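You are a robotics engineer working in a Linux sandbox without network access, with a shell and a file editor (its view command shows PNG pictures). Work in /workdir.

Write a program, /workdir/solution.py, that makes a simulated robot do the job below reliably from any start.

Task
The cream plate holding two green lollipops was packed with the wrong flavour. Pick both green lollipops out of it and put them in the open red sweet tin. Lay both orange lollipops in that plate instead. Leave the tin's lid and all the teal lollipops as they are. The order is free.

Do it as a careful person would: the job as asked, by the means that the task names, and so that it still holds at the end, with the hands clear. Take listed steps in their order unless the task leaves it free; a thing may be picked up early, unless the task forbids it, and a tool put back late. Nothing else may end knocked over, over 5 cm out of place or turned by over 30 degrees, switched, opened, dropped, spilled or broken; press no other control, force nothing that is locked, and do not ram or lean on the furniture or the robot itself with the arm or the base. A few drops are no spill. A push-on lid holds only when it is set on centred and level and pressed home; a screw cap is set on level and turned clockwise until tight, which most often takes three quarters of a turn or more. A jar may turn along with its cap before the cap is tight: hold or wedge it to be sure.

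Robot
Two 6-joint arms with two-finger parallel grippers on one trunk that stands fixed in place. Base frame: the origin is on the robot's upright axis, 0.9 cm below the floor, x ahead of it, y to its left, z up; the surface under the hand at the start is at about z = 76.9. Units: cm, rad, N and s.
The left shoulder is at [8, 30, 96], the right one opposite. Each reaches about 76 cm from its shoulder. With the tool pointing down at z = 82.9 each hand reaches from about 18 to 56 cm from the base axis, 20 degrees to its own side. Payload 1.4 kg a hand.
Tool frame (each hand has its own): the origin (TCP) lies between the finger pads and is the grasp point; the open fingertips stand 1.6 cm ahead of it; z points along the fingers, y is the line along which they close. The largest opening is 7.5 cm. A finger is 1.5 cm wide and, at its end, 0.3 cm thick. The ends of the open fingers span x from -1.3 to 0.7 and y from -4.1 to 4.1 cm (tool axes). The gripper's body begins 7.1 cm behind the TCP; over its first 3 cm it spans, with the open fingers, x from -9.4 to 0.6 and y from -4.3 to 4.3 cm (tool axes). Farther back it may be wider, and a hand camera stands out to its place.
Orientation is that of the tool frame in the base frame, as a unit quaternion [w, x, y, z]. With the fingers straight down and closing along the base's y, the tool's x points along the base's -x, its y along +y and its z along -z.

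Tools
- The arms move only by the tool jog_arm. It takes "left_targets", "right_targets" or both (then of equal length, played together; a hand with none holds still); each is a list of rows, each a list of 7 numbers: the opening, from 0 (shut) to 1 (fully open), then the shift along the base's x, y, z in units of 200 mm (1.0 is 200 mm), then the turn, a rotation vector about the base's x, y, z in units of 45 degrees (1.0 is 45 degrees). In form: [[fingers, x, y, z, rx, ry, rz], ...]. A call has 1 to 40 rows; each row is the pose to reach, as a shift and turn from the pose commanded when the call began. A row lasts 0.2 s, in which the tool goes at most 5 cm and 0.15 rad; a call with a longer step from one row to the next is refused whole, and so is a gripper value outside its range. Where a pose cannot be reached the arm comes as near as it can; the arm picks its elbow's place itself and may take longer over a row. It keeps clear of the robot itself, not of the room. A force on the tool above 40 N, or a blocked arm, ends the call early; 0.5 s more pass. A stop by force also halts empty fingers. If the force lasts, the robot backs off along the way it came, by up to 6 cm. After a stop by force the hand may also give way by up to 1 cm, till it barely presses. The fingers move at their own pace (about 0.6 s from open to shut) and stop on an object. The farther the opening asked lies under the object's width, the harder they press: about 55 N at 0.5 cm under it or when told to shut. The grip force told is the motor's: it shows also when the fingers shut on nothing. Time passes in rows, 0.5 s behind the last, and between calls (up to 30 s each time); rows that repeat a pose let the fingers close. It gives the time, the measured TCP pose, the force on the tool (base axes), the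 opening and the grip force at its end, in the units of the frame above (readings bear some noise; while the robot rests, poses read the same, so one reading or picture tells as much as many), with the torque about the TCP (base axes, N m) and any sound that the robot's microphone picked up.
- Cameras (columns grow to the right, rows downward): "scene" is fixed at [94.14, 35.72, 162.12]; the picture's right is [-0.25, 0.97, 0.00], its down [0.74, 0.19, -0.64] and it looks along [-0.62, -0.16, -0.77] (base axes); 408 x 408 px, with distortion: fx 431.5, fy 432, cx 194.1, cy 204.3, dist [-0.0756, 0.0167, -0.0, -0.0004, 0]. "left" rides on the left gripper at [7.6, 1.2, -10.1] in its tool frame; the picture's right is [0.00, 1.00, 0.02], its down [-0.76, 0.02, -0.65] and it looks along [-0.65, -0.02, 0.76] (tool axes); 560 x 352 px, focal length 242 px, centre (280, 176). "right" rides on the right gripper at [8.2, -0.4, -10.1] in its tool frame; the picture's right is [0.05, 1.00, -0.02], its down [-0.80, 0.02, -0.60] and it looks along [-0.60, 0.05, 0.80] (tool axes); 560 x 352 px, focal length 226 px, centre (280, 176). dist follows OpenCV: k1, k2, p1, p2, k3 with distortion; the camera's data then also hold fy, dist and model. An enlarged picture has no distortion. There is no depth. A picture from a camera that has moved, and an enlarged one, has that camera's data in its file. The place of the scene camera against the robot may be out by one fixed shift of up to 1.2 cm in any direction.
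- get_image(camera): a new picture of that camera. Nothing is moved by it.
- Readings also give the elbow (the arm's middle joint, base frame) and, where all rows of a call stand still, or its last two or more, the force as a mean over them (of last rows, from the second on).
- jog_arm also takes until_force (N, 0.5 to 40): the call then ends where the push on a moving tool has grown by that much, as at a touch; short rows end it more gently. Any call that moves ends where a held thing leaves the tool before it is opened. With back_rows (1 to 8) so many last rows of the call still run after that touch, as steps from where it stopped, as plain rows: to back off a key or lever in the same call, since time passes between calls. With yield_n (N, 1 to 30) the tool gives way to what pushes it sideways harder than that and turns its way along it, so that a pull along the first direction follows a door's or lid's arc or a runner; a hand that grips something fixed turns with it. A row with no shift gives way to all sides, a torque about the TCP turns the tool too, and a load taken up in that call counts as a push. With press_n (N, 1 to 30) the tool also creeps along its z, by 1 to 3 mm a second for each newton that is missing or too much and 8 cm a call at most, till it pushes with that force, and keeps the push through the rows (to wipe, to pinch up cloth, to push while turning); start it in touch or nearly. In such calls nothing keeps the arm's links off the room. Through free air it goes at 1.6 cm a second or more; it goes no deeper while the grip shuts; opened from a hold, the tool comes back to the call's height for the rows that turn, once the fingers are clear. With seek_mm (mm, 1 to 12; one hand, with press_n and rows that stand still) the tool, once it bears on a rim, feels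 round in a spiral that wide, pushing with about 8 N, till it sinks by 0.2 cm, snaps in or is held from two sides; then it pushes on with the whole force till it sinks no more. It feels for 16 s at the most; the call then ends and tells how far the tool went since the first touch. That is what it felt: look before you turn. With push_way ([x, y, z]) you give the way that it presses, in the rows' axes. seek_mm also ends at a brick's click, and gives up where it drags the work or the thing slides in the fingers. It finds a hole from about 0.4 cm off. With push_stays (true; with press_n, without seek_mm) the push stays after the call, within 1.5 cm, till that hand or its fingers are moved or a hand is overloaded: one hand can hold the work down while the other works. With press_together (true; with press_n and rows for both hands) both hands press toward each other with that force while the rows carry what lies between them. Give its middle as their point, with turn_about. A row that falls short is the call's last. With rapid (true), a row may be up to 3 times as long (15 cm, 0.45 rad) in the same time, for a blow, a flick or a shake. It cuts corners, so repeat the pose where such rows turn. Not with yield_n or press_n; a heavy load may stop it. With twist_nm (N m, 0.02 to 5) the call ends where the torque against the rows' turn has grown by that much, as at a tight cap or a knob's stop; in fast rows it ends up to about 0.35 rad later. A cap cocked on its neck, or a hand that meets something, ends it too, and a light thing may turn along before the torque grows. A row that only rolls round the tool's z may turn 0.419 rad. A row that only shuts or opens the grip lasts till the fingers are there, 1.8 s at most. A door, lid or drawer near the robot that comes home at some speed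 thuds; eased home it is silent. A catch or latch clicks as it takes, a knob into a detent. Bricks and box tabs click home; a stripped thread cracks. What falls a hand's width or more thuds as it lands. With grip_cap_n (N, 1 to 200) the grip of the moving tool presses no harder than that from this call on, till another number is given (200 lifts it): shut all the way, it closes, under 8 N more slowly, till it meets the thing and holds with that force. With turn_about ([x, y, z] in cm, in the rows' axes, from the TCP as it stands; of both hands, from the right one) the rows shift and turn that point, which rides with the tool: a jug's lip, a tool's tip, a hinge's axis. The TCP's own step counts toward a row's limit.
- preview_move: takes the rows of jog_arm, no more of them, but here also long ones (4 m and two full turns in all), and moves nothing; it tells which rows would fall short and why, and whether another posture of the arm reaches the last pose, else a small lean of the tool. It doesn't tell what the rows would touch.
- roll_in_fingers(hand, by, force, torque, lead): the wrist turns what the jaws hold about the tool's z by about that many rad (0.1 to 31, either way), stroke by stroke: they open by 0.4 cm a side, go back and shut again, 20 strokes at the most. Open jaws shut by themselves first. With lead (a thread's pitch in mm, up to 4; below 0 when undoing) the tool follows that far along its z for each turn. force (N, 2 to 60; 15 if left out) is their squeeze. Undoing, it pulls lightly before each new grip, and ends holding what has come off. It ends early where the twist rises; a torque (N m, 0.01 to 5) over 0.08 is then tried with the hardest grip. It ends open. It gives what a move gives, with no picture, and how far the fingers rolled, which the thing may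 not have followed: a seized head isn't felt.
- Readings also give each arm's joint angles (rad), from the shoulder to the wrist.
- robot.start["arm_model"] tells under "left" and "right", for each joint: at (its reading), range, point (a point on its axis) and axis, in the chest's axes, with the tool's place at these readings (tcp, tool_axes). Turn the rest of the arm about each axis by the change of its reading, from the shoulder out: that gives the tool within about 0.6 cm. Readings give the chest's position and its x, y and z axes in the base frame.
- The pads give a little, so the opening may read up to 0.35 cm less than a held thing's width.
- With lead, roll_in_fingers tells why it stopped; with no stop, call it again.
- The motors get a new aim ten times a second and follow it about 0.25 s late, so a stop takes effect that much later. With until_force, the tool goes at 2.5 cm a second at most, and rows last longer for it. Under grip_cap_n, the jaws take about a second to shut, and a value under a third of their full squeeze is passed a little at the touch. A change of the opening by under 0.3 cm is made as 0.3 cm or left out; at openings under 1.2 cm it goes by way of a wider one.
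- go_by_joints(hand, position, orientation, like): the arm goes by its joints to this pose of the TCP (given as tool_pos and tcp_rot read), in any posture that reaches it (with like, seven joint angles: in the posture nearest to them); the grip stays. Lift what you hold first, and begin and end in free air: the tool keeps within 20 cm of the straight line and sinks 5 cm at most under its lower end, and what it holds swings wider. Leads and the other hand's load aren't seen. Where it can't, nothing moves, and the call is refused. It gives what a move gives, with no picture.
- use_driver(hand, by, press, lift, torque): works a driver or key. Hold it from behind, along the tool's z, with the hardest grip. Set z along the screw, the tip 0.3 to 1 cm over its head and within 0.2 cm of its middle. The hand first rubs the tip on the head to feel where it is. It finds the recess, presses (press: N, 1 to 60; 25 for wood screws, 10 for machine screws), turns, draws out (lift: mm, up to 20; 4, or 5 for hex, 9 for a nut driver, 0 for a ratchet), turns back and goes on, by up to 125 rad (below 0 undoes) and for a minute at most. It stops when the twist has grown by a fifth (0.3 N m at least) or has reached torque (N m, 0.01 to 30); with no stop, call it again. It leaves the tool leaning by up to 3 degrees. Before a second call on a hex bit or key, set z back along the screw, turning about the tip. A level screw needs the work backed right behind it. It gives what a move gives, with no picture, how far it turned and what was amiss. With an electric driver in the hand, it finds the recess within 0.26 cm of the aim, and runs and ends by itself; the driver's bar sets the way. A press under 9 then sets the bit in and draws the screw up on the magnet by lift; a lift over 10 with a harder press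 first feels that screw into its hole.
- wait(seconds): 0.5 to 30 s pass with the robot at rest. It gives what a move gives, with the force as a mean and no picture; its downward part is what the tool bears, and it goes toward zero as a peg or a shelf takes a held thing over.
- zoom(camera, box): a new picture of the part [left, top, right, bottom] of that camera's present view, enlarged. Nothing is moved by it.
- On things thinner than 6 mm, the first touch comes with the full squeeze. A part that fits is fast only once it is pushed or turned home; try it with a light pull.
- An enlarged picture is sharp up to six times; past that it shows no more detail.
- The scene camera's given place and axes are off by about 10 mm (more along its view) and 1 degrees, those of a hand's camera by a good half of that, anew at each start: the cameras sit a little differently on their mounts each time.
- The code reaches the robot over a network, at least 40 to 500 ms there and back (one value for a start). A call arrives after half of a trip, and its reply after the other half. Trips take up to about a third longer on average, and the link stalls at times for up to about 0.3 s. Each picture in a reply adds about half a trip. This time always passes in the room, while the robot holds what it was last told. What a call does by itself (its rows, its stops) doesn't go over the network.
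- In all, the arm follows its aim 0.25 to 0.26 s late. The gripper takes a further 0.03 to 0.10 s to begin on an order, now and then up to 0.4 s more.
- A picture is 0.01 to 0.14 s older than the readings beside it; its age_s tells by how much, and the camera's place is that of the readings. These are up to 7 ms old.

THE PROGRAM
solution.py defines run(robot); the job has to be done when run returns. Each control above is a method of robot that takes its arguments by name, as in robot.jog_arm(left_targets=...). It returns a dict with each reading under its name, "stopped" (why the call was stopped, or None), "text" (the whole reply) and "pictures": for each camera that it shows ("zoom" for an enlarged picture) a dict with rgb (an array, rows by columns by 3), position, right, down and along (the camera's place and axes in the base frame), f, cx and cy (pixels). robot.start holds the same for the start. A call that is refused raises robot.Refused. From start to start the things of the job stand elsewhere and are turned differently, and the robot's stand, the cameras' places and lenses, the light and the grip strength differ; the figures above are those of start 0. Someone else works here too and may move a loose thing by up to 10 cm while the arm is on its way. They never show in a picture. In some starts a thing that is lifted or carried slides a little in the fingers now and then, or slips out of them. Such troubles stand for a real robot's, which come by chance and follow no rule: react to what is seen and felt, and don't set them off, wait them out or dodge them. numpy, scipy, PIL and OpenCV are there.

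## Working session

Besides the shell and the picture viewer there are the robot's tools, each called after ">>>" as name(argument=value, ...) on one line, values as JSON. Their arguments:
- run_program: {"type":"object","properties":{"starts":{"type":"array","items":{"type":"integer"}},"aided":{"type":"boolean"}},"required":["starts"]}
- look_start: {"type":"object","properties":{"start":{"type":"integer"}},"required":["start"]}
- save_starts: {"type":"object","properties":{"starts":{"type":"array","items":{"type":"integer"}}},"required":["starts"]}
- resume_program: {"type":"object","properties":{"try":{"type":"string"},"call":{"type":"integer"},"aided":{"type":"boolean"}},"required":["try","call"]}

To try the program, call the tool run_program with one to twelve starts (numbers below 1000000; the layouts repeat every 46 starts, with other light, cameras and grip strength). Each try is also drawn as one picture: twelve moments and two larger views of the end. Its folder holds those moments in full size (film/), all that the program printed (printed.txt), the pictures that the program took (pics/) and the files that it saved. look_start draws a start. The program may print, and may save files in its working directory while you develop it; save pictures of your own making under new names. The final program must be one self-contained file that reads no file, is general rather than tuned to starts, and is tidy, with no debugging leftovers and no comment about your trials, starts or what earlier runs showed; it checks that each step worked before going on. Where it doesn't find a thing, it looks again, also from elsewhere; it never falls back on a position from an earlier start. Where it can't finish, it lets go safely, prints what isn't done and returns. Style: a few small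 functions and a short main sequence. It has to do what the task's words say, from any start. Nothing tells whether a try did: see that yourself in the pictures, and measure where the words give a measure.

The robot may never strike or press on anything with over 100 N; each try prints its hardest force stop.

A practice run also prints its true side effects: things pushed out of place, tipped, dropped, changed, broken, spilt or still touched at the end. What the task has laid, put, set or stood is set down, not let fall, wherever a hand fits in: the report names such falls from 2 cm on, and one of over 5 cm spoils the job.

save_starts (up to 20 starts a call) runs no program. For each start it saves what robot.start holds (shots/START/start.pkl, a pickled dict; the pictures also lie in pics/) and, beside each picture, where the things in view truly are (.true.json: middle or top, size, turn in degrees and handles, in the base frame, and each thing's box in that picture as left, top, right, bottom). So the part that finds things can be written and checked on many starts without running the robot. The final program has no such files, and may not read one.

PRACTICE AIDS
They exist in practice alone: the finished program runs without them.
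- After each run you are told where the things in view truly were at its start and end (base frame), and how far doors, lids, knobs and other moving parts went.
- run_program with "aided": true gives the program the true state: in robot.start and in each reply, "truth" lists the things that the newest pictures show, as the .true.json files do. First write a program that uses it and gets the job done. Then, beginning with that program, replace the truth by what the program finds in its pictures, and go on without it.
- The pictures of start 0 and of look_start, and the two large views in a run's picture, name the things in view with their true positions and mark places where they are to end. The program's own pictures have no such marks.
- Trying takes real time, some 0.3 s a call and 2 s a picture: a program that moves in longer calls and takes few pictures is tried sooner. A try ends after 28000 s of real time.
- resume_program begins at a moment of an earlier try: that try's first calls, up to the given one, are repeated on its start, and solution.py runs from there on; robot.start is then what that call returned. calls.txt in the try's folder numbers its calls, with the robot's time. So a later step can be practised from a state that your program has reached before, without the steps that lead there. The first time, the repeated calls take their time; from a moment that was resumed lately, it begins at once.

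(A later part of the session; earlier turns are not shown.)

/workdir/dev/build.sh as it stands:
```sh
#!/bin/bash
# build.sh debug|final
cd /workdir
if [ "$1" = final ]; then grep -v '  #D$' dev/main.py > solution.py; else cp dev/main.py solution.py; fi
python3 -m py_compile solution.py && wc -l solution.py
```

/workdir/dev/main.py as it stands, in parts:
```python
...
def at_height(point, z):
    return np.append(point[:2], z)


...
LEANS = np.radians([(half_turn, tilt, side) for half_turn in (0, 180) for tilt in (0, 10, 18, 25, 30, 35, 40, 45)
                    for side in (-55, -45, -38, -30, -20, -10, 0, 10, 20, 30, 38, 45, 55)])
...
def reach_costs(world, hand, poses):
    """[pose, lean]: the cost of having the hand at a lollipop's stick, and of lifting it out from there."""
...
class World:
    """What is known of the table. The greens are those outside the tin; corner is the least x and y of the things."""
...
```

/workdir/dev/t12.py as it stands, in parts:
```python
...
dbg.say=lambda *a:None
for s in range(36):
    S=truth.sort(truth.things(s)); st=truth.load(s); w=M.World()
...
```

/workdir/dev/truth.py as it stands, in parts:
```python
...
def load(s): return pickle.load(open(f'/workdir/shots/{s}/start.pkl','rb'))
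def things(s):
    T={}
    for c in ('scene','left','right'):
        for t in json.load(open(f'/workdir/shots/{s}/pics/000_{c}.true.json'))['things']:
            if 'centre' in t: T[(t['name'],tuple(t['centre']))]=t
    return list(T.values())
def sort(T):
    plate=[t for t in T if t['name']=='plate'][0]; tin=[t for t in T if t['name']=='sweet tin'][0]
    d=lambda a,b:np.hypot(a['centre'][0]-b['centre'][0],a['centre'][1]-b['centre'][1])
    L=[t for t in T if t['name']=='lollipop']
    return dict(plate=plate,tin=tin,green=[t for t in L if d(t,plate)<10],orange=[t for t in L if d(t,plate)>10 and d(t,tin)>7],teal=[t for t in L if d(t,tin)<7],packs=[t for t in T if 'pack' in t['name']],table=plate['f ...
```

View /workdir/dev/m.png

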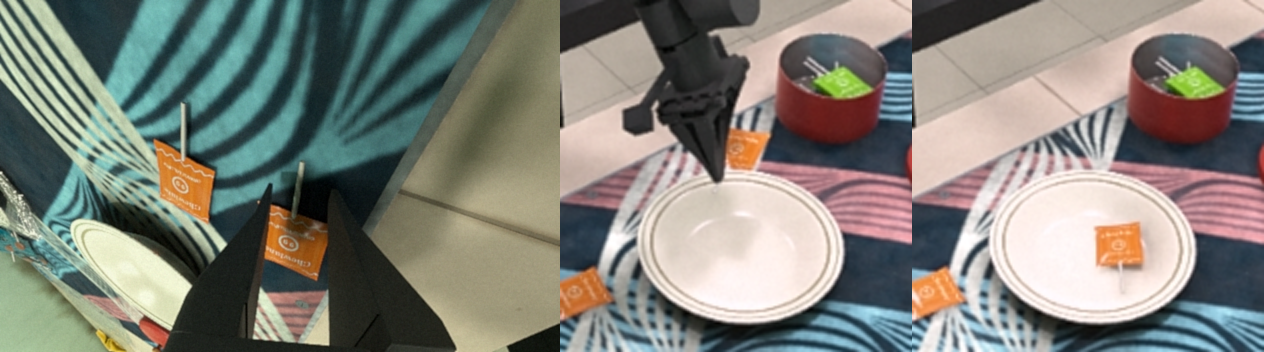

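>>> run_program(starts=[37,45], aided=true)

```text
start 37: the program ran to its end; ended at 176 s after 126 calls; force stops 0; side effects: none; picture: runs/035_start37/film.png
truly, at the start (base frame, cm): lollipop middle [62.8, 0.0, 78.0], turned 8.0 degrees; tin top [64.1, 20.3, 77.3], turned -93.0 degrees; lollipop middle [64.5, -4.5, 77.9], turned 15.0 degrees; lollipop middle [55.5, -37.2, 77.3], turned -90.0 degrees; plate middle [62.4, -2.3, 78.6], turned -75.0 degrees; lollipop middle [66.2, -21.2, 77.3], turned -128.0 degrees; sweet tin middle [64.1, 20.3, 80.9], turned -93.0 degrees; lollipop middle [64.3, 21.6, 80.9], turned 137.0 degrees; lollipop middle [64.3, 18.9, 80.1], turned -138.0 degrees; lollipop gift pack middle [67.0, -63.9, 90.9], turned -13.0 degrees; lollipop gift pack middle [66.2, -64.1, 82.9], turned 152.0 degrees; lollipop gift pack middle [67.3, -63.1, 94.9], turned 160.0 degrees; lollipop gift pack middle [67.0, -64.2, 86.9], turned 172.0 degrees; lollipop gift pack middle [67.5, -62.6, 98.9], turned -8.0 degrees; lollipop gift pack middle [65.3, -64.9, 78.9], turned 162.0 degrees
truly, at the end (base frame, cm): lollipop middle [62.8, 0.0, 78.0], turned 8.0 degrees; tin top [64.1, 20.3, 77.3], turned -93.0 degrees; lollipop middle [64.5, -4.5, 77.9], turned 15.0 degrees; lollipop middle [55.5, -37.2, 77.3], turned -90.0 degrees; plate middle [62.4, -2.3, 78.6], turned -75.0 degrees; lollipop middle [66.2, -21.2, 77.3], turned -128.0 degrees; lollipop gift pack middle [35.3, -75.7, 90.9], turned -48.0 degrees; lollipop gift pack middle [35.6, -75.5, 86.9], turned 137.0 degrees
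Not done: not both green lollipops are known to be in the tin; not both orange lollipops are in the plate.
t 170.6

start 45: the program ran to its end; ended at 459 s after 388 calls; force stops 0; side effects: none; picture: runs/035_start45/film.png
truly, at the start (base frame, cm): lollipop middle [61.5, -0.3, 77.9], turned -10.0 degrees; tin top [46.1, 25.8, 77.2], turned -91.0 degrees; lollipop middle [60.7, -5.5, 77.8], turned -9.0 degrees; lollipop middle [43.9, -20.9, 77.2], turned -86.0 degrees; plate middle [59.6, -2.7, 78.5], turned -99.0 degrees; lollipop middle [53.4, -22.4, 77.2], turned -99.0 degrees; lollipop middle [46.2, 27.1, 80.8], turned 139.0 degrees; sweet tin middle [46.1, 25.8, 80.8], turned -91.0 degrees; lollipop middle [46.3, 24.3, 80.0], turned -136.0 degrees; lollipop middle [45.9, 26.5, 79.2], turned 159.0 degrees; lollipop middle [45.9, 24.9, 78.4], turned -156.0 degrees; lollipop middle [45.8, 25.8, 77.6], turned 179.0 degrees; lid middle [66.5, 31.1, 79.0], turned -84.0 degrees; lollipop gift pack middle [39.3, -63.0, 82.8], turned 16.0 degrees; lollipop gift pack middle [39.6, -63.6, 90.8], turned 21.0 degrees; lollipop gift pack middle [39.4, -63.4, 86.8], turned -154.0 degrees
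truly, at the end (base frame, cm): lollipop middle [45.8, 26.2, 82.4], turned 179.0 degrees; lollipop middle [45.5, 26.0, 81.6], turned 178.0 degrees; lollipop middle [60.9, -4.0, 78.1], turned -178.0 degrees; plate middle [60.8, -2.2, 78.5], turned -95.0 degrees; lollipop middle [59.6, -1.8, 77.7], turned -85.0 degrees; lollipop gift pack middle [39.6, -63.6, 90.8], turned 21.0 degrees; sweet tin middle [46.1, 25.8, 80.8], turned -91.0 degrees; lollipop middle [46.2, 27.0, 80.8], turned 140.0 degrees; lollipop middle [46.3, 24.2, 80.0], turned -135.0 degrees; lollipop middle [45.9, 26.4, 79.2], turned 160.0 degrees; lollipop gift pack middle [39.4, -63.4, 86.8], turned -154.0 degrees; lollipop middle [45.9, 24.9, 78.4], turned -156.0 degrees; lollipop middle [45.8, 25.7, 77.6], turned 179.0 degrees; lollipop gift pack middle [39.3, -63.0, 82.8], turned 16.0 degrees; lollipop gift pack middle [39.2, -62.9, 78.8], turned -154.0 degrees
Done.
t 455.8
```

```bash
cd /workdir && head -16 runs/035_start37/log.txt | cut -c1-220; echo; grep -v TRUE runs/035_start45/log.txt | grep -E "STOP|MISS|lifted|plan |SOUND|over|down" | cut -c1-200; echo; grep -B3 "left the tool" runs/0{18,21,28,29,30,31}_*/log.txt | grep -E "lifted|left the tool|shut" | cut -c6-110 | sed 's/log.txt//; s/ hand).*//; s/shut.*/shut/; s/|.*//'
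```

```text
   19 camera error [0.06 1.49 0.16]
   34 camera error [-0.25 -0.12  1.01]
   39 TRUE [('plate', [62.4, -2.3], -75.0)]
   39 WORLD scene plate [64.31 -2.29 76.14] tin [66.25 20.53 75.96] 160 g [(64.7, 0.4, 77.0, 8), (66.4, -4.3, 76.9, 14)] o [(57.1, -37.6, 77.0, 269), (68.0, -21.5, 76.9, 231)] free 29
   39 plan green [64.74  0.35 76.96  0.14] ('left', 149, 'tin') [180.  25.   0.] cost 103.9
   39 MISS 1
   39 TRUE [('plate', [62.4, -2.3], -75.0)]
   39 WORLD scene plate [64.31 -2.28 76.12] tin [66.24 20.54 75.95] 160 g [(64.7, 0.3, 77.0, 8), (66.4, -4.3, 77.0, 15)] o [(57.1, -37.6, 77.0, 269), (68.0, -21.5, 76.9, 231)] free 29
   39 plan green [66.39 -4.34 76.98  0.25] ('left', 149, 'tin') [180.  25.   0.] cost 103.9
   39 MISS 2
   39 TRUE [('plate', [62.4, -2.3], -75.0)]
   39 WORLD scene plate [64.31 -2.28 76.13] tin [66.25 20.53 75.95] 160 g [(64.7, 0.4, 76.9, 8), (66.4, -4.3, 76.9, 15)] o [(57.1, -37.6, 77.0, 269), (68.0, -21.5, 76.9, 231)] free 29
   39 plan green [64.73  0.39 76.9   0.14] ('left', 149, 'tin') [180.  25.   0.] cost 103.9
   39 MISS 3
   39 TRUE [('plate', [62.4, -2.3], -75.0)]
   39 WORLD scene plate [64.31 -2.28 76.12] tin [66.25 20.54 75.94] 160 g [(64.7, 0.5, 76.7, 8), (66.4, -4.3, 76.9, 15)] o [(57.1, -37.6, 77.0, 269), (68.0, -21.5, 76.9, 231)] free 29

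   38 plan green [59.48  2.   76.9  -0.17] ('right', 60, 'table') [ 0. 30. 20.] cost 6.3
   89   lifted 0.15 | true-head [1.33 1.27 0.53] yaw -4.0 tilt 2 on plate [-1.44  1.95  2.9 ]
   96   over yaw 30 lean [ 0. 30. 20.] cost 2.7 | true-head [-0.23  1.09  1.44] yaw 31.0 tilt 6
  109   down [-0.45 -0.12  1.6 ] 0.15 3.4/0.0/2.5 2.6/0.1/2.9 1.5/0.1/1.2 1.1/0.0/2.1 0.9/0.3/4.0 0.8/0.6/4.1 0.7/0.9/7.9 | true-head [-0.23  1.    1.5 ] yaw 32.0 tilt 1
  119 plan green [61.28 -7.21 75.07 -0.03] ('right', 59, 'table') [ 0. 30. 10.] cost 5.0
  159   lifted 0.15 | true-head [2.34 1.29 0.44] yaw -2.0 tilt 5 on plate [-2.55 -2.72  2.6 ]
  167   over yaw 60 lean [ 0. 30. 10.] cost 2.6 | true-head [1.27 3.16 0.29] yaw 61.0 tilt 9
  179   down [-0.37 -0.22  1.59] 0.15 4.8/0.2/1.6 3.9/0.1/1.7 2.8/0.1/1.8 1.8/0.1/1.3 1.5/0.1/2.1 1.4/0.1/4.3 1.3/0.2/5.3 | true-head [1.1  3.03 0.38] yaw 61.0 tilt 5
  189 plan green [44.99  9.89 75.68  1.04] ('left', 110, 'tin') [180.   0.   0.] cost 0.0
  216   lifted 0.18 | true-head [-0.41 -0.24 -0.46] yaw 60.0 tilt 1
  224   over yaw 180 lean [180.   0.   0.] cost 0.0 | true-head [ 0.27 -0.32 -0.26] yaw 178.0 tilt 4 in tin [ 2.15  0.12 11.9 ]
  237   down [-0.16  0.1   0.97] 0.18 3.9/0.0/2.0 2.9/0.0/1.5 1.9/0.1/2.1 1.4/0.0/1.4 1.0/0.1/2.1 0.8/0.2/4.1 0.6/0.3/5.8 | true-head [ 0.49 -0.2  -0.24] yaw 179.0 tilt 3 in tin [2.15 0.16 4.9 ]
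  245 plan green [37.9  -5.86 76.9   0.6 ] ('left', 110, 'tin') [180.   0.   0.] cost 0.0
  270   lifted 0.15 | true-head [-0.57  0.14 -0.9 ] yaw 32.0 tilt 0
  279   over yaw 180 lean [180.   0.   0.] cost 0.0 | true-head [ 0.46 -0.13 -0.44] yaw 178.0 tilt 4 in tin [ 2.25  0.32 11.4 ]
  292   down [-0.41  0.02  0.95] 0.15 3.7/0.1/0.8 2.8/0.1/1.5 1.8/0.1/1.6 1.3/0.0/1.1 0.8/0.1/1.8 0.6/0.2/3.4 0.6/0.2/4.8 | true-head [ 0.57  0.05 -0.45] yaw 179.0 tilt 3 in tin [1.95 0.36 5.7 ]
  300 plan orange [ 44.44 -22.33  77.17   4.75] ('right', 109, 'plate') [180.   0. -10.] cost 0.8
  324   lifted 0.0 | true-head [ 0.8   1.55 -2.42] yaw -87.0 tilt 0
  324 MISS 1
  332 plan orange [ 53.67 -24.08  76.61   4.52] ('right', 7, 'plate') [ 0.  0. 10.] cost 1.0
  357   lifted 0.15 | true-head [0.51 0.29 1.04] yaw -99.0 tilt 3
  364   over yaw 270 lean [ 0.  0. 10.] cost 0.6 | true-head [1.48 2.   0.37] yaw -89.0 tilt 4 on plate [-1.04  2.85  5.7 ]
  375   down [-0.24 -0.03  1.29] 0.15 3.8/0.1/1.1 3.3/0.3/2.6 1.6/0.3/0.1 1.3/0.2/1.1 1.0/0.0/1.1 1.0/0.2/2.3 0.9/0.4/5.2 | true-head [1.39 1.79 0.43] yaw -89.0 tilt 4 on plate [-1.44  2.65  1.1 ]
  387 plan orange [ 43.17 -21.72  76.02   4.75] ('right', 149, 'plate') [180.  25.   0.] cost 1.2
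  419   lifted 0.15 | true-head [0.52 0.72 0.24] yaw -87.0 tilt 1
  431   over yaw 180 lean [180.  25.   0.] cost 0.3 | true-head [1.96 1.92 0.85] yaw -180.0 tilt 14 on plate [ 3.85 -1.8   6.9 ]
  446   down [-0.53 -0.25  0.84] 0.15 2.2/0.0/2.2 1.2/0.1/1.9 0.7/0.1/2.3 0.6/0.2/3.4 0.6/0.2/3.3 0.5/0.3/4.5 0.5/0.4/7.3 | true-head [1.72 1.73 0.85] yaw -180.0 tilt 13 on plate [ 2.85 -2.1   1.4 ]

018_start77/-   56   shut
018_start77/-   57   lifted 0.32 
018_start77/:   59 STOPPED ['stopped in row 1 (left
018_start77/-   97   shut
018_start77/-   98   lifted 0.17 
018_start77/:  103 STOPPED ['stopped in row 12 (left
018_start77/-  500   shut
018_start77/-  501   lifted 0.15 
018_start77/:  503 STOPPED ['stopped in row 4 (left
021_start102/-  224   shut
021_start102/-  225   lifted 0.33 
021_start102/:  226 STOPPED ['stopped in row 1 (right
021_start114/-  332   shut
021_start114/-  334   lifted 0.0 
021_start114/:  335 STOPPED ['stopped in row 1 (right
021_start118/-  130   shut
021_start118/-  131   lifted 0.31 
021_start118/:  132 STOPPED ['stopped in row 1 (left
021_start124/-  606   shut
021_start124/:  608 STOPPED ['stopped in row 4 (right
021_start124/-  744   shut
021_start124/-  745   lifted 0.17 
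021_start124/:  747 STOPPED ['stopped in row 4 (left
028_start102/-   74   shut
028_start102/:   75 STOPPED ['stopped in row 3 (right
028_start139/-  188   shut
028_start139/:  190 STOPPED ['stopped in row 3 (right
029_start124/-   84   shut
029_start124/:   86 STOPPED ['stopped in row 3 (right
029_start139/-  161   shut
029_start139/-  162   lifted 0.15 
029_start139/:  164 STOPPED ['stopped in row 4 (right
030_start10/-   72   shut
030_start10/:   73 STOPPED ['stopped in row 3 (left
031_start18/-  406   shut
031_start18/:  409 STOPPED ['stopped in row 3 (right
```

>>> save_starts(starts=[36,37,38,39,40,41,42,43,44,45])

```text
shots/36: start.pkl, pics/000_scene.true.json, pics/000_right.true.json, pics/000_left.true.json
shots/37: start.pkl, pics/000_scene.true.json, pics/000_right.true.json, pics/000_left.true.json
shots/38: start.pkl, pics/000_scene.true.json, pics/000_right.true.json, pics/000_left.true.json
shots/39: start.pkl, pics/000_scene.true.json, pics/000_right.true.json, pics/000_left.true.json
shots/40: start.pkl, pics/000_scene.true.json, pics/000_right.true.json, pics/000_left.true.json
shots/41: start.pkl, pics/000_scene.true.json, pics/000_right.true.json, pics/000_left.true.json
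shots/42: start.pkl, pics/000_scene.true.json, pics/000_right.true.json, pics/000_left.true.json
shots/43: start.pkl, pics/000_scene.true.json, pics/000_right.true.json, pics/000_left.true.json
shots/44: start.pkl, pics/000_scene.true.json, pics/000_right.true.json, pics/000_left.true.json
shots/45: start.pkl, pics/000_scene.true.json, pics/000_right.true.json, pics/000_left.true.json
```

```bash
cd /workdir && cat dev/truth.py; cat /tmp/new4.txt; sed 's/range(36)/range(36,46)/' dev/t12.py > /tmp/t12b.py; python3 /tmp/t12b.py; cat > dev/t13.py <<'E'
import sys,numpy as np,time
sys.path.insert(0,'/workdir/dev'); import truth, main as M, dbg
dbg.say=lambda *a:None
for s in (37,30,41):
  for dx in (2,1,0,-1,-2,-3,-4):
    S=truth.sort(truth.things(s)); st=truth.load(s); w=M.World(); d=np.array([dx,0,0])
    P=lambda t,d=0:np.array([*(np.array(t['centre'])+d),np.radians(t['yaw']),0,0])
    w.plate=M.at_height(np.array(S['plate']['centre']),S['table'])+d; w.tin=M.at_height(np.array(S['tin']['centre']),S['table']); w.pile_yaw=np.pi
    w.green=[P(t,d) for t in S['green']]; w.orange=[P(t) for t in S['orange']]
    w.corner=np.minimum(np.min([t[:2] for t in [w.plate,w.tin]+w.orange],0),(99,-30))
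    line=f'{s} {dx:2d}'
    for p in w.green:
        for h in M.SHOULDER:
            c=M.reach_costs(w,h,p[None])[0]+M.PINCH_COST; line+=' | %s %s %.1f'%(h[0],np.degrees(M.LEANS[c.argmin()]).round(),c.min())
    print(line)
E
python3 dev/t13.py
```

```text
import pickle, json, numpy as np
def load(s): return pickle.load(open(f'/workdir/shots/{s}/start.pkl','rb'))
def things(s):
    T={}
    for c in ('scene','left','right'):
        for t in json.load(open(f'/workdir/shots/{s}/pics/000_{c}.true.json'))['things']:
            if 'centre' in t: T[(t['name'],tuple(t['centre']))]=t
    return list(T.values())
def sort(T):
    plate=[t for t in T if t['name']=='plate'][0]; tin=[t for t in T if t['name']=='sweet tin'][0]
    d=lambda a,b:np.hypot(a['centre'][0]-b['centre'][0],a['centre'][1]-b['centre'][1])
    L=[t for t in T if t['name']=='lollipop']
    return dict(plate=plate,tin=tin,green=[t for t in L if d(t,plate)<10],orange=[t for t in L if d(t,plate)>10 and d(t,tin)>7],teal=[t for t in L if d(t,tin)<7],packs=[t for t in T if 'pack' in t['name']],table=plate['foot_top_z'][0])
 0 free 52 | l 180/0/0 tin 0.0 | l 180/0/0 tin 0.0 | l 0/18/10 plate 0.8 | l 180/10/10 plate 0.4
 1 free 42 | l 180/0/10 tin 0.2 | l 180/0/20 tin 1.2 | r 0/10/10 plate 2.1 | r 180/10/-20 plate 2.2
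 2 free 34 | r 0/0/10 T(56,-37) 3.4 | r 0/10/0 T(56,-37) 3.5 | r 0/0/0 plate 0.1 | r 0/18/10 plate 0.8
 3 free 51 | r 0/30/20 T(41,8) 6.8 | r 0/30/10 T(41,3) 5.3 | r 0/10/-10 plate 0.4 | r 0/25/-10 plate 1.3
 4 free 44 | l 180/0/0 tin 0.0 | l 180/0/0 tin 0.0 | r 0/0/0 plate 0.1 | r 0/25/-10 plate 1.5
 5 free 48 | r 0/0/0 T(51,-32) 3.3 | r 0/0/0 T(51,-32) 3.3 | r 180/0/0 plate 0.0 | r 0/30/0 plate 1.7
 6 free 41 | l 0/25/-10 T(51,28) 4.0 | r 0/10/0 T(36,-27) 4.3 | r 0/18/10 plate 0.8 | r 180/0/0 plate 0.0
 7 free 25 | l 0/30/-10 T(51,38) 5.3 | l 0/30/-20 T(46,33) 6.5 | r 180/10/0 plate 0.1 | r 0/18/20 plate 2.6
 8 free 48 | r 180/0/10 tin 1.7 | r 180/0/20 tin 1.7 | r 0/18/0 plate 0.6 | r 180/0/0 plate 0.0
 9 free 39 | r 0/10/10 T(36,-12) 5.6 | r 0/18/0 T(36,-12) 5.3 | r 180/0/0 plate 0.0 | r 180/0/0 plate 0.0
10 free 33 | l 0/30/-10 T(46,28) 5.1 | r 0/10/0 T(51,-32) 5.3 | r 0/10/-10 plate 0.3 | r 180/18/0 plate 0.5
11 free 40 | r 180/18/0 tin 0.8 | r 180/10/10 tin 0.5 | r 180/0/0 plate 0.0 | r 0/10/0 plate 0.3
12 free 51 | l 180/0/-10 tin 0.5 | l 0/10/10 T(36,8) 2.7 | l 180/10/10 plate 0.3 | r 180/0/-10 plate 0.8
13 free 38 | r 180/0/10 tin 1.0 | r 180/0/10 tin 1.0 | r 0/0/0 plate 0.1 | r 0/10/0 plate 0.1
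14 free 30 | l 180/18/-20 tin 2.8 | l 180/18/-10 tin 1.5 | r 180/0/0 plate 0.0 | r 180/10/0 plate 0.1
15 free 49 | l 180/0/0 tin 0.0 | l 180/0/0 tin 0.0 | r 180/0/-10 plate 0.2 | r 180/0/-10 plate 0.2
16 free 39 | l 0/25/-10 T(46,28) 4.1 | l 0/25/-20 T(41,28) 5.3 | r 180/0/0 plate 0.0 | r 0/10/10 plate 0.3
17 free 38 | l 180/10/-10 tin 0.8 | l 180/10/0 tin 0.3 | r 0/10/10 plate 0.6 | r 180/10/-10 plate 0.5
18 free 35 | l 0/25/20 T(41,33) 5.2 | l 0/25/10 T(41,33) 4.1 | r 180/0/0 plate 0.0 | r 0/18/0 plate 0.5
19 free 57 | l 0/18/0 T(36,23) 2.9 | l 0/18/0 T(36,23) 3.0 | l 0/0/10 plate 0.2 | r 0/18/10 plate 1.6
20 free 32 | l 180/25/-10 tin 3.3 | l 180/25/0 tin 2.3 | r 180/18/-10 plate 0.8 | r 0/25/10 plate 1.9
21 free 63 | l 180/0/0 tin 0.0 | l 180/0/0 tin 0.0 | l 180/0/0 plate 0.0 | l 180/0/20 plate 1.3
22 free 46 | l 0/10/-10 T(41,-12) 3.4 | l 0/10/-10 T(41,-12) 3.4 | l 0/10/-10 plate 0.3 | r 180/35/0 plate 3.0
23 free 56 | r 0/18/0 T(36,13) 3.6 | r 0/18/0 T(36,13) 3.6 | r 0/18/-10 plate 0.8 | r 180/0/0 plate 0.0
24 free 53 | l 180/0/0 tin 0.0 | l 180/0/0 tin 0.0 | l 180/0/-10 plate 0.3 | r 180/10/-10 plate 0.4
25 free 51 | l 0/25/0 T(36,8) 3.6 | l 0/25/-10 T(36,8) 4.0 | l 180/18/10 plate 0.7 | r 180/18/-10 plate 0.7
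26 free 41 | l 180/0/-20 tin 1.6 | l 180/10/-10 tin 0.8 | r 0/0/0 plate 0.2 | SLIDE r [  0.   0. -38.]
27 free 64 | l 180/0/0 tin 0.0 | l 180/0/0 tin 0.0 | l 0/0/0 plate 0.1 | l 0/35/0 plate 3.0
28 free 38 | l 180/0/10 tin 0.7 | l 180/25/10 tin 5.6 | r 180/25/0 plate 1.4 | r 180/10/-10 plate 1.5
29 free 56 | l 180/0/0 tin 0.0 | l 180/0/0 tin 0.0 | l 180/0/0 plate 0.1 | r 0/10/10 plate 0.4
30 free 25 | r 0/25/30 T(46,-12) 15.2 | r 0/25/20 T(46,-12) 7.7 | r 0/18/-10 plate 1.4 | r 0/35/20 plate 5.9
31 free 44 | l 0/18/0 T(46,38) 3.3 | l 0/18/-10 T(46,38) 3.6 | r 180/0/0 plate 0.0 | r 180/0/0 plate 0.0
32 free 19 | l 180/10/20 tin 5.8 | r 0/25/-20 T(46,-17) 8.4 | r 0/10/-10 plate 0.4 | r 0/0/20 plate 0.9
33 free 46 | r 180/0/10 tin 2.0 | r 180/0/20 tin 2.1 | r 180/0/-10 plate 0.2 | r 0/18/10 plate 0.7
34 free 58 | l 0/10/0 T(36,8) 2.8 | l 0/18/0 T(36,8) 2.9 | l 180/10/0 plate 0.1 | l 180/25/20 plate 2.4
35 free 45 | l 180/18/-20 tin 3.3 | l 180/18/-10 tin 1.8 | r 0/18/0 plate 0.6 | r 0/18/-10 plate 0.7
36 free 51 | l 0/10/0 T(36,-7) 2.6 | l 0/10/-10 T(36,-7) 2.9 | r 180/0/-10 plate 0.3 | r 180/25/10 plate 1.3
37 free 25 | l 0/30/-30 T(51,38) 17.4 | l 0/35/-38 T(51,38) 36.1 | r 0/18/10 plate 1.4 | r 180/25/-10 plate 1.5
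38 free 31 | l 0/18/-10 T(46,-7) 4.3 | l 0/18/-10 T(46,-7) 4.4 | r 0/18/-10 plate 1.3 | SLIDE r [  0.   0. -30.]
39 free 55 | l 0/10/0 T(36,8) 2.8 | l 0/10/0 T(36,8) 2.8 | l 0/10/0 plate 0.1 | l 0/30/10 plate 2.2
40 free 32 | l 0/25/0 T(51,48) 3.7 | l 0/25/0 T(51,48) 3.8 | r 0/18/20 plate 2.1 | r 180/0/-20 plate 1.2
41 free 28 | l 0/30/-10 T(46,18) 6.7 | l 0/35/0 T(46,18) 7.7 | l 0/0/20 plate 0.9 | r 0/30/-20 plate 5.7
42 free 49 | r 0/0/10 T(36,-17) 3.4 | r 0/0/0 T(36,-17) 3.2 | r 0/18/10 plate 0.8 | r 180/0/0 plate 0.0
43 free 24 | l 180/35/0 tin 5.8 | l 180/35/0 tin 5.2 | r 0/18/-10 plate 1.4 | r 180/30/-20 plate 3.7
44 free 61 | l 0/0/0 T(46,3) 2.5 | l 0/0/0 T(46,3) 2.5 | l 0/18/0 plate 0.6 | r 180/25/-10 plate 2.0
45 free 42 | r 0/35/20 T(41,-2) 8.1 | r 0/30/10 T(41,-2) 5.2 | r 180/18/-10 plate 0.7 | r 180/18/-10 plate 0.7
37  2 | l [  0.  35. -30.] 17.2 | r [0. 0. 0.] 100.0 | l [0. 0. 0.] 100.0 | r [0. 0. 0.] 100.0
37  1 | l [  0.  35. -30.] 16.7 | r [0. 0. 0.] 100.0 | l [  0.  35. -38.] 30.0 | r [0. 0. 0.] 100.0
37  0 | l [  0.  30. -30.] 11.4 | r [ 0. 35. 30.] 15.9 | l [  0.  35. -38.] 29.5 | r [0. 0. 0.] 100.0
37 -1 | l [  0.  35. -20.] 6.8 | r [ 0. 35. 30.] 15.3 | l [  0.  35. -30.] 15.4 | r [0. 0. 0.] 100.0
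37 -2 | l [  0.  30. -20.] 3.8 | r [ 0. 35. 20.] 6.1 | l [  0.  35. -30.] 14.8 | r [ 0. 35. 30.] 16.9
37 -3 | l [  0.  30. -20.] 3.3 | r [ 0. 35. 10.] 4.4 | l [  0.  30. -30.] 10.9 | r [ 0. 35. 10.] 4.4
37 -4 | l [  0.  25. -20.] 2.9 | r [ 0. 30. 20.] 3.5 | l [  0.  30. -30.] 10.5 | r [ 0. 35.  0.] 3.5
30  2 | l [0. 0. 0.] 100.0 | r [ 0. 35. 30.] 14.8 | l [0. 0. 0.] 100.0 | r [ 0. 30. 20.] 3.8
30  1 | l [0. 0. 0.] 100.0 | r [ 0. 30. 30.] 10.9 | l [0. 0. 0.] 100.0 | r [ 0. 30. 20.] 3.3
30  0 | l [0. 0. 0.] 100.0 | r [ 0. 25. 30.] 9.6 | l [0. 0. 0.] 100.0 | r [ 0. 25. 20.] 2.6
30 -1 | l [0. 0. 0.] 100.0 | r [ 0. 35. 20.] 6.1 | l [  0.  40. -10.] 10.3 | r [ 0. 25. 20.] 2.2
30 -2 | l [0. 0. 0.] 100.0 | r [ 0. 35. 20.] 5.6 | l [ 0. 40.  0.] 9.6 | r [ 0. 25. 20.] 2.1
30 -3 | l [0. 0. 0.] 100.0 | r [ 0. 30. 20.] 3.4 | l [  0.  35. -20.] 5.8 | r [ 0. 18. 20.] 1.7
30 -4 | l [ 0. 35.  0.] 3.3 | r [ 0. 25. 20.] 2.7 | l [  0.  35. -10.] 3.7 | r [ 0. 18. 20.] 1.5
41  2 | l [  0.  35. -10.] 4.4 | r [0. 0. 0.] 100.0 | l [  0.  35. -20.] 6.0 | r [0. 0. 0.] 100.0
41  1 | l [ 0. 35.  0.] 3.4 | r [0. 0. 0.] 100.0 | l [  0.  35. -10.] 4.0 | r [0. 0. 0.] 100.0
41  0 | l [  0.  30. -10.] 2.6 | r [0. 0. 0.] 100.0 | l [  0.  35. -10.] 3.5 | r [0. 0. 0.] 100.0
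41 -1 | l [  0.  30. -10.] 2.1 | r [0. 0. 0.] 100.0 | l [  0.  30. -10.] 2.5 | r [ 0. 35. 30.] 16.9
41 -2 | l [ 0. 30.  0.] 1.6 | r [0. 0. 0.] 100.0 | l [  0.  30. -10.] 2.0 | r [ 0. 35. 30.] 16.5
41 -3 | l [ 0. 30.  0.] 1.5 | r [ 0. 35. 38.] 29.8 | l [ 0. 30.  0.] 1.8 | r [ 0. 30. 30.] 11.2
41 -4 | l [ 0. 25.  0.] 1.2 | r [ 0. 30. 38.] 23.6 | l [  0.  25. -10.] 1.5 | r [ 0. 35. 20.] 6.8
```

```bash
cd /workdir && awk '$1>=300 && $1<=324' runs/035_start45/log.txt | cut -c1-200; sed -n 288,298p runs/034_start45/calls.txt; cat > solution.py <<'E'
def run(robot):
    show = lambda r: print(r["t"], r["right_opening"], r["right_finger_force"], r["right_tool_pos"], r["stopped"])
    show(robot.start)
    r = robot.zoom(camera="right", box=[240, 140, 360, 230])
    print([t for t in r["truth"] if t["name"] == "lollipop"])
    for _ in range(6):
        show(robot.wait(seconds=2))
    robot.zoom(camera="right", box=[240, 140, 360, 230])
E
```

```text
  300 TRUE [('plate', [60.7, -2.2], -95.0)]
  300 WORLD scene plate [62.34 -3.57 76.35] tin [46.25 26.2  76.41] 180 g [] o [(44.4, -22.3, 77.2, 272), (54.3, -24.0, 77.2, 259)] free 39
  300 plan orange [ 44.44 -22.33  77.17   4.75] ('right', 109, 'plate') [180.   0. -10.] cost 0.8
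  308   seen far [-2.12 -0.18 -0.53] [ 2. -2. -5.]
  311   seen close [ 0.96  0.03 -0.59] [-0. -2. -6.]
  319   touch q 0.93 [-0.26  0.42 -0.11] 3.5/0.5/0.7 2.6/0.1/1.5 1.9/0.5/2.0 1.5/0.2/2.0 0.9/0.1/-0.1 0.4/0.1/2.6 0.1/0.1/6.0
  323   shut [ 0.23 -0.08  0.11] F 3.9 3.5/0.5/0.7 2.6/0.1/1.5 1.9/0.5/2.0 1.5/0.2/2.0 0.9/0.1/-0.1 0.4/0.1/2.6 0.1/0.1/6.0
  324   lifted 0.0 | true-head [ 0.8   1.55 -2.42] yaw -87.0 tilt 0
  324 MISS 1
288 369.2 s jog_arm
289 370.1 s jog_arm
290 371.1 s jog_arm
291 371.3 s get_image
292 372.9 s jog_arm
293 374.3 s jog_arm
294 375.4 s jog_arm
295 376.8 s jog_arm
296 378.3 s jog_arm
297 380.4 s jog_arm
298 380.6 s get_image
```

>>> resume_program(try="034_start45", call=295, aided=true)

```text
start 45: the program ran to its end; ended at 394 s after 8 calls; force stops 0; side effects: lollipop was let fall 2 cm into its place; picture: runs/037_start45/film.png
truly, at the start (base frame, cm): lollipop middle [61.5, -0.3, 77.9], turned -10.0 degrees; tin top [46.1, 25.8, 77.2], turned -91.0 degrees; lollipop middle [60.7, -5.5, 77.8], turned -9.0 degrees; lollipop middle [43.9, -20.9, 77.2], turned -86.0 degrees; plate middle [59.6, -2.7, 78.5], turned -99.0 degrees; lollipop middle [53.4, -22.4, 77.2], turned -99.0 degrees; lollipop middle [46.2, 27.1, 80.8], turned 139.0 degrees; sweet tin middle [46.1, 25.8, 80.8], turned -91.0 degrees; lollipop middle [46.3, 24.3, 80.0], turned -136.0 degrees; lollipop middle [45.9, 26.5, 79.2], turned 159.0 degrees; lollipop middle [45.9, 24.9, 78.4], turned -156.0 degrees; lollipop middle [45.8, 25.8, 77.6], turned 179.0 degrees; lid middle [66.5, 31.1, 79.0], turned -84.0 degrees; lollipop gift pack middle [39.3, -63.0, 82.8], turned 16.0 degrees; lollipop gift pack middle [39.6, -63.6, 90.8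], turned 21.0 degrees; lollipop gift pack middle [39.4, -63.4, 86.8], turned -154.0 degrees
truly, at the end (base frame, cm): lollipop middle [46.3, 26.2, 82.4], turned 179.0 degrees; tin top [46.1, 25.8, 77.2], turned -91.0 degrees; lollipop middle [46.0, 26.0, 81.6], turned 179.0 degrees; lollipop middle [43.5, -20.6, 77.2], turned -83.0 degrees; plate middle [60.3, -2.0, 78.5], turned -97.0 degrees; lollipop middle [53.4, -22.4, 77.2], turned -99.0 degrees; sweet tin middle [46.1, 25.8, 80.8], turned -91.0 degrees; lollipop middle [46.6, 27.0, 80.8], turned 139.0 degrees; lollipop middle [46.6, 24.2, 80.0], turned -136.0 degrees; lollipop middle [46.0, 26.4, 79.2], turned 159.0 degrees; lollipop middle [46.0, 24.8, 78.4], turned -156.0 degrees; lollipop middle [45.8, 25.7, 77.6], turned 179.0 degrees; lollipop gift pack middle [39.3, -63.0, 82.8], turned 16.0 degrees; lollipop gift pack middle [39.2, -62.9, 78.8], turned -154.0 degrees; lollipop gift pack middle [39.4, -63.4, 86.8], turned -154.0 degrees; lollipop gift pack middle [39.6, -63.6, 90.8], turned 21.0 degrees
376.8 0.15 59.1 [42.79, -25.3, 80.78] None
[{'name': 'lollipop', 'centre': [46.3, 26.2, 82.4], 'size': [10.7, 5.6, 0.8], 'yaw': 179.0, 'tilt': 0, 'foot_top_z': [82.0, 82.8]}, {'name': 'lollipop', 'centre': [46.0, 26.0, 81.6], 'size': [10.7, 5.6, 0.8], 'yaw': 179.0, 'tilt': 0, 'foot_top_z': [81.2, 82.0]}, {'name': 'lollipop', 'centre': [42.8, -21.1, 80.7], 'size': [10.7, 5.6, 0.8], 'yaw': -86.0, 'tilt': 3, 'foot_top_z': [80.0, 81.3]}, {'name': 'lollipop', 'centre': [53.4, -22.4, 77.2], 'size': [10.7, 5.6, 0.8], 'yaw': -99.0, 'tilt': 0, 'foot_top_z': [76.8, 77.6]}, {'name': 'lollipop', 'centre': [46.6, 27.0, 80.8], 'size': [10.7, 5.6, 0.8], 'yaw': 139.0, 'tilt': 0, 'foot_top_z': [80.4, 81.2]}, {'name':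 'lollipop', 'centre': [46.6, 24.2, 80.0], 'size': [10.7, 5.6, 0.8], 'yaw': -136.0, 'tilt': 0, 'foot_top_z': [79.6, 80.4]}, {'name': 'lollipop', 'centre': [46.0, 26.4, 79.2], 'size': [10.7, 5.6, 0.8], 'yaw': 159.0, 'tilt': 0, 'foot_top_z': [78.8, 79.6]}, {'name': 'lollipop', 'centre': [46.0, 24.8, 78.4], 'size': [10.7, 5.6, 0.8], 'yaw': -156.0, 'tilt': 0, 'foot_top_z': [78.0, 78.8]}, {'name': 'lollipop', 'centre': [45.8, 25.7, 77.6], 'size': [10.7, 5.6, 0.8], 'yaw': 179.0, 'tilt': 0, 'foot_top_z': [77.2, 78.0]}]
379.8 0.15 57.9 [42.79, -25.3, 80.78] None
382.5 0.0 43.3 [42.79, -25.3, 80.78] None
385.2 0.0 44.4 [42.79, -25.3, 80.78] None
387.9 0.0 44.2 [42.79, -25.3, 80.78] None
390.6 0.0 43.6 [42.79, -25.3, 80.78] None
393.3 0.0 44.4 [42.79, -25.3, 80.78] None
```

```bash
cd /workdir && dev/build.sh debug; ls runs/037_start45/pics | grep zoom.png | tail -3; cp $(ls runs/037_start45/pics/*zoom.png | tail -2 | head -1) dev/m.png
```

```text
960 solution.py
336_zoom.png
343_zoom.png
```

View /workdir/dev/m.png

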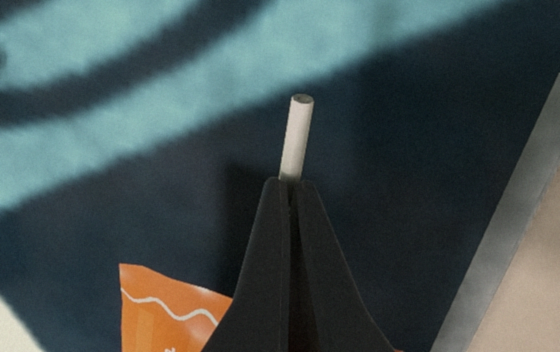

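```bash
cd /workdir && cat > solution.py <<'E'
import cv2, numpy as np
def run(robot):
    L=[]
    for _ in range(8):
        r = robot.zoom(camera="right", box=[272, 156, 332, 216]); L.append(cv2.resize(r["pictures"]["zoom"]["rgb"][...,2::-1],(200,200)))
        r = robot.jog_arm(right_targets=[[0,0,0,0,0,0,0]]) if _ % 2 else r
        print(r.get("t"), r.get("right_opening"), r.get("right_finger_force"))
    cv2.imwrite("creep.png", np.hstack(L))
E
```

```text
(no output)
```

>>> resume_program(try="034_start45", call=295)

```text
start 45: the program ran to its end; ended at 383 s after 12 calls; force stops 0; side effects: lollipop was let fall 2 cm into its place; picture: runs/038_start45/film.png
truly, at the start (base frame, cm): lollipop middle [61.5, -0.3, 77.9], turned -10.0 degrees; tin top [46.1, 25.8, 77.2], turned -91.0 degrees; lollipop middle [60.7, -5.5, 77.8], turned -9.0 degrees; lollipop middle [43.9, -20.9, 77.2], turned -86.0 degrees; plate middle [59.6, -2.7, 78.5], turned -99.0 degrees; lollipop middle [53.4, -22.4, 77.2], turned -99.0 degrees; lollipop middle [46.2, 27.1, 80.8], turned 139.0 degrees; sweet tin middle [46.1, 25.8, 80.8], turned -91.0 degrees; lollipop middle [46.3, 24.3, 80.0], turned -136.0 degrees; lollipop middle [45.9, 26.5, 79.2], turned 159.0 degrees; lollipop middle [45.9, 24.9, 78.4], turned -156.0 degrees; lollipop middle [45.8, 25.8, 77.6], turned 179.0 degrees; lid middle [66.5, 31.1, 79.0], turned -84.0 degrees; lollipop gift pack middle [39.3, -63.0, 82.8], turned 16.0 degrees; lollipop gift pack middle [39.6, -63.6, 90.8], turned 21.0 degrees; lollipop gift pack middle [39.4, -63.4, 86.8], turned -154.0 degrees
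truly, at the end (base frame, cm): lollipop middle [46.3, 26.2, 82.4], turned 179.0 degrees; tin top [46.1, 25.8, 77.2], turned -91.0 degrees; lollipop middle [46.0, 26.0, 81.6], turned 179.0 degrees; lollipop middle [43.5, -20.6, 77.2], turned -83.0 degrees; plate middle [60.3, -2.0, 78.5], turned -97.0 degrees; lollipop middle [53.4, -22.4, 77.2], turned -99.0 degrees; sweet tin middle [46.1, 25.8, 80.8], turned -91.0 degrees; lollipop middle [46.6, 27.0, 80.8], turned 139.0 degrees; lollipop middle [46.6, 24.2, 80.0], turned -136.0 degrees; lollipop middle [46.0, 26.4, 79.2], turned 159.0 degrees; lollipop middle [46.0, 24.8, 78.4], turned -156.0 degrees; lollipop gift pack middle [39.3, -63.0, 82.8], turned 16.0 degrees; lollipop gift pack middle [39.2, -62.9, 78.8], turned -154.0 degrees; lollipop gift pack middle [39.4, -63.4, 86.8], turned -154.0 degrees; lollipop gift pack middle [39.6, -63.6, 90.8], turned 21.0 degrees
None None None
378.3 0.15 57.9
None None None
379.8 0.15 57.4
None None None
381.3 0.15 58.5
None None None
383.0 0.0 44.2
```

```bash
cd /workdir && dev/build.sh debug; cp $(ls -d runs/*_start45 | tail -1)/creep.png dev/m.png
```

```text
960 solution.py
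```

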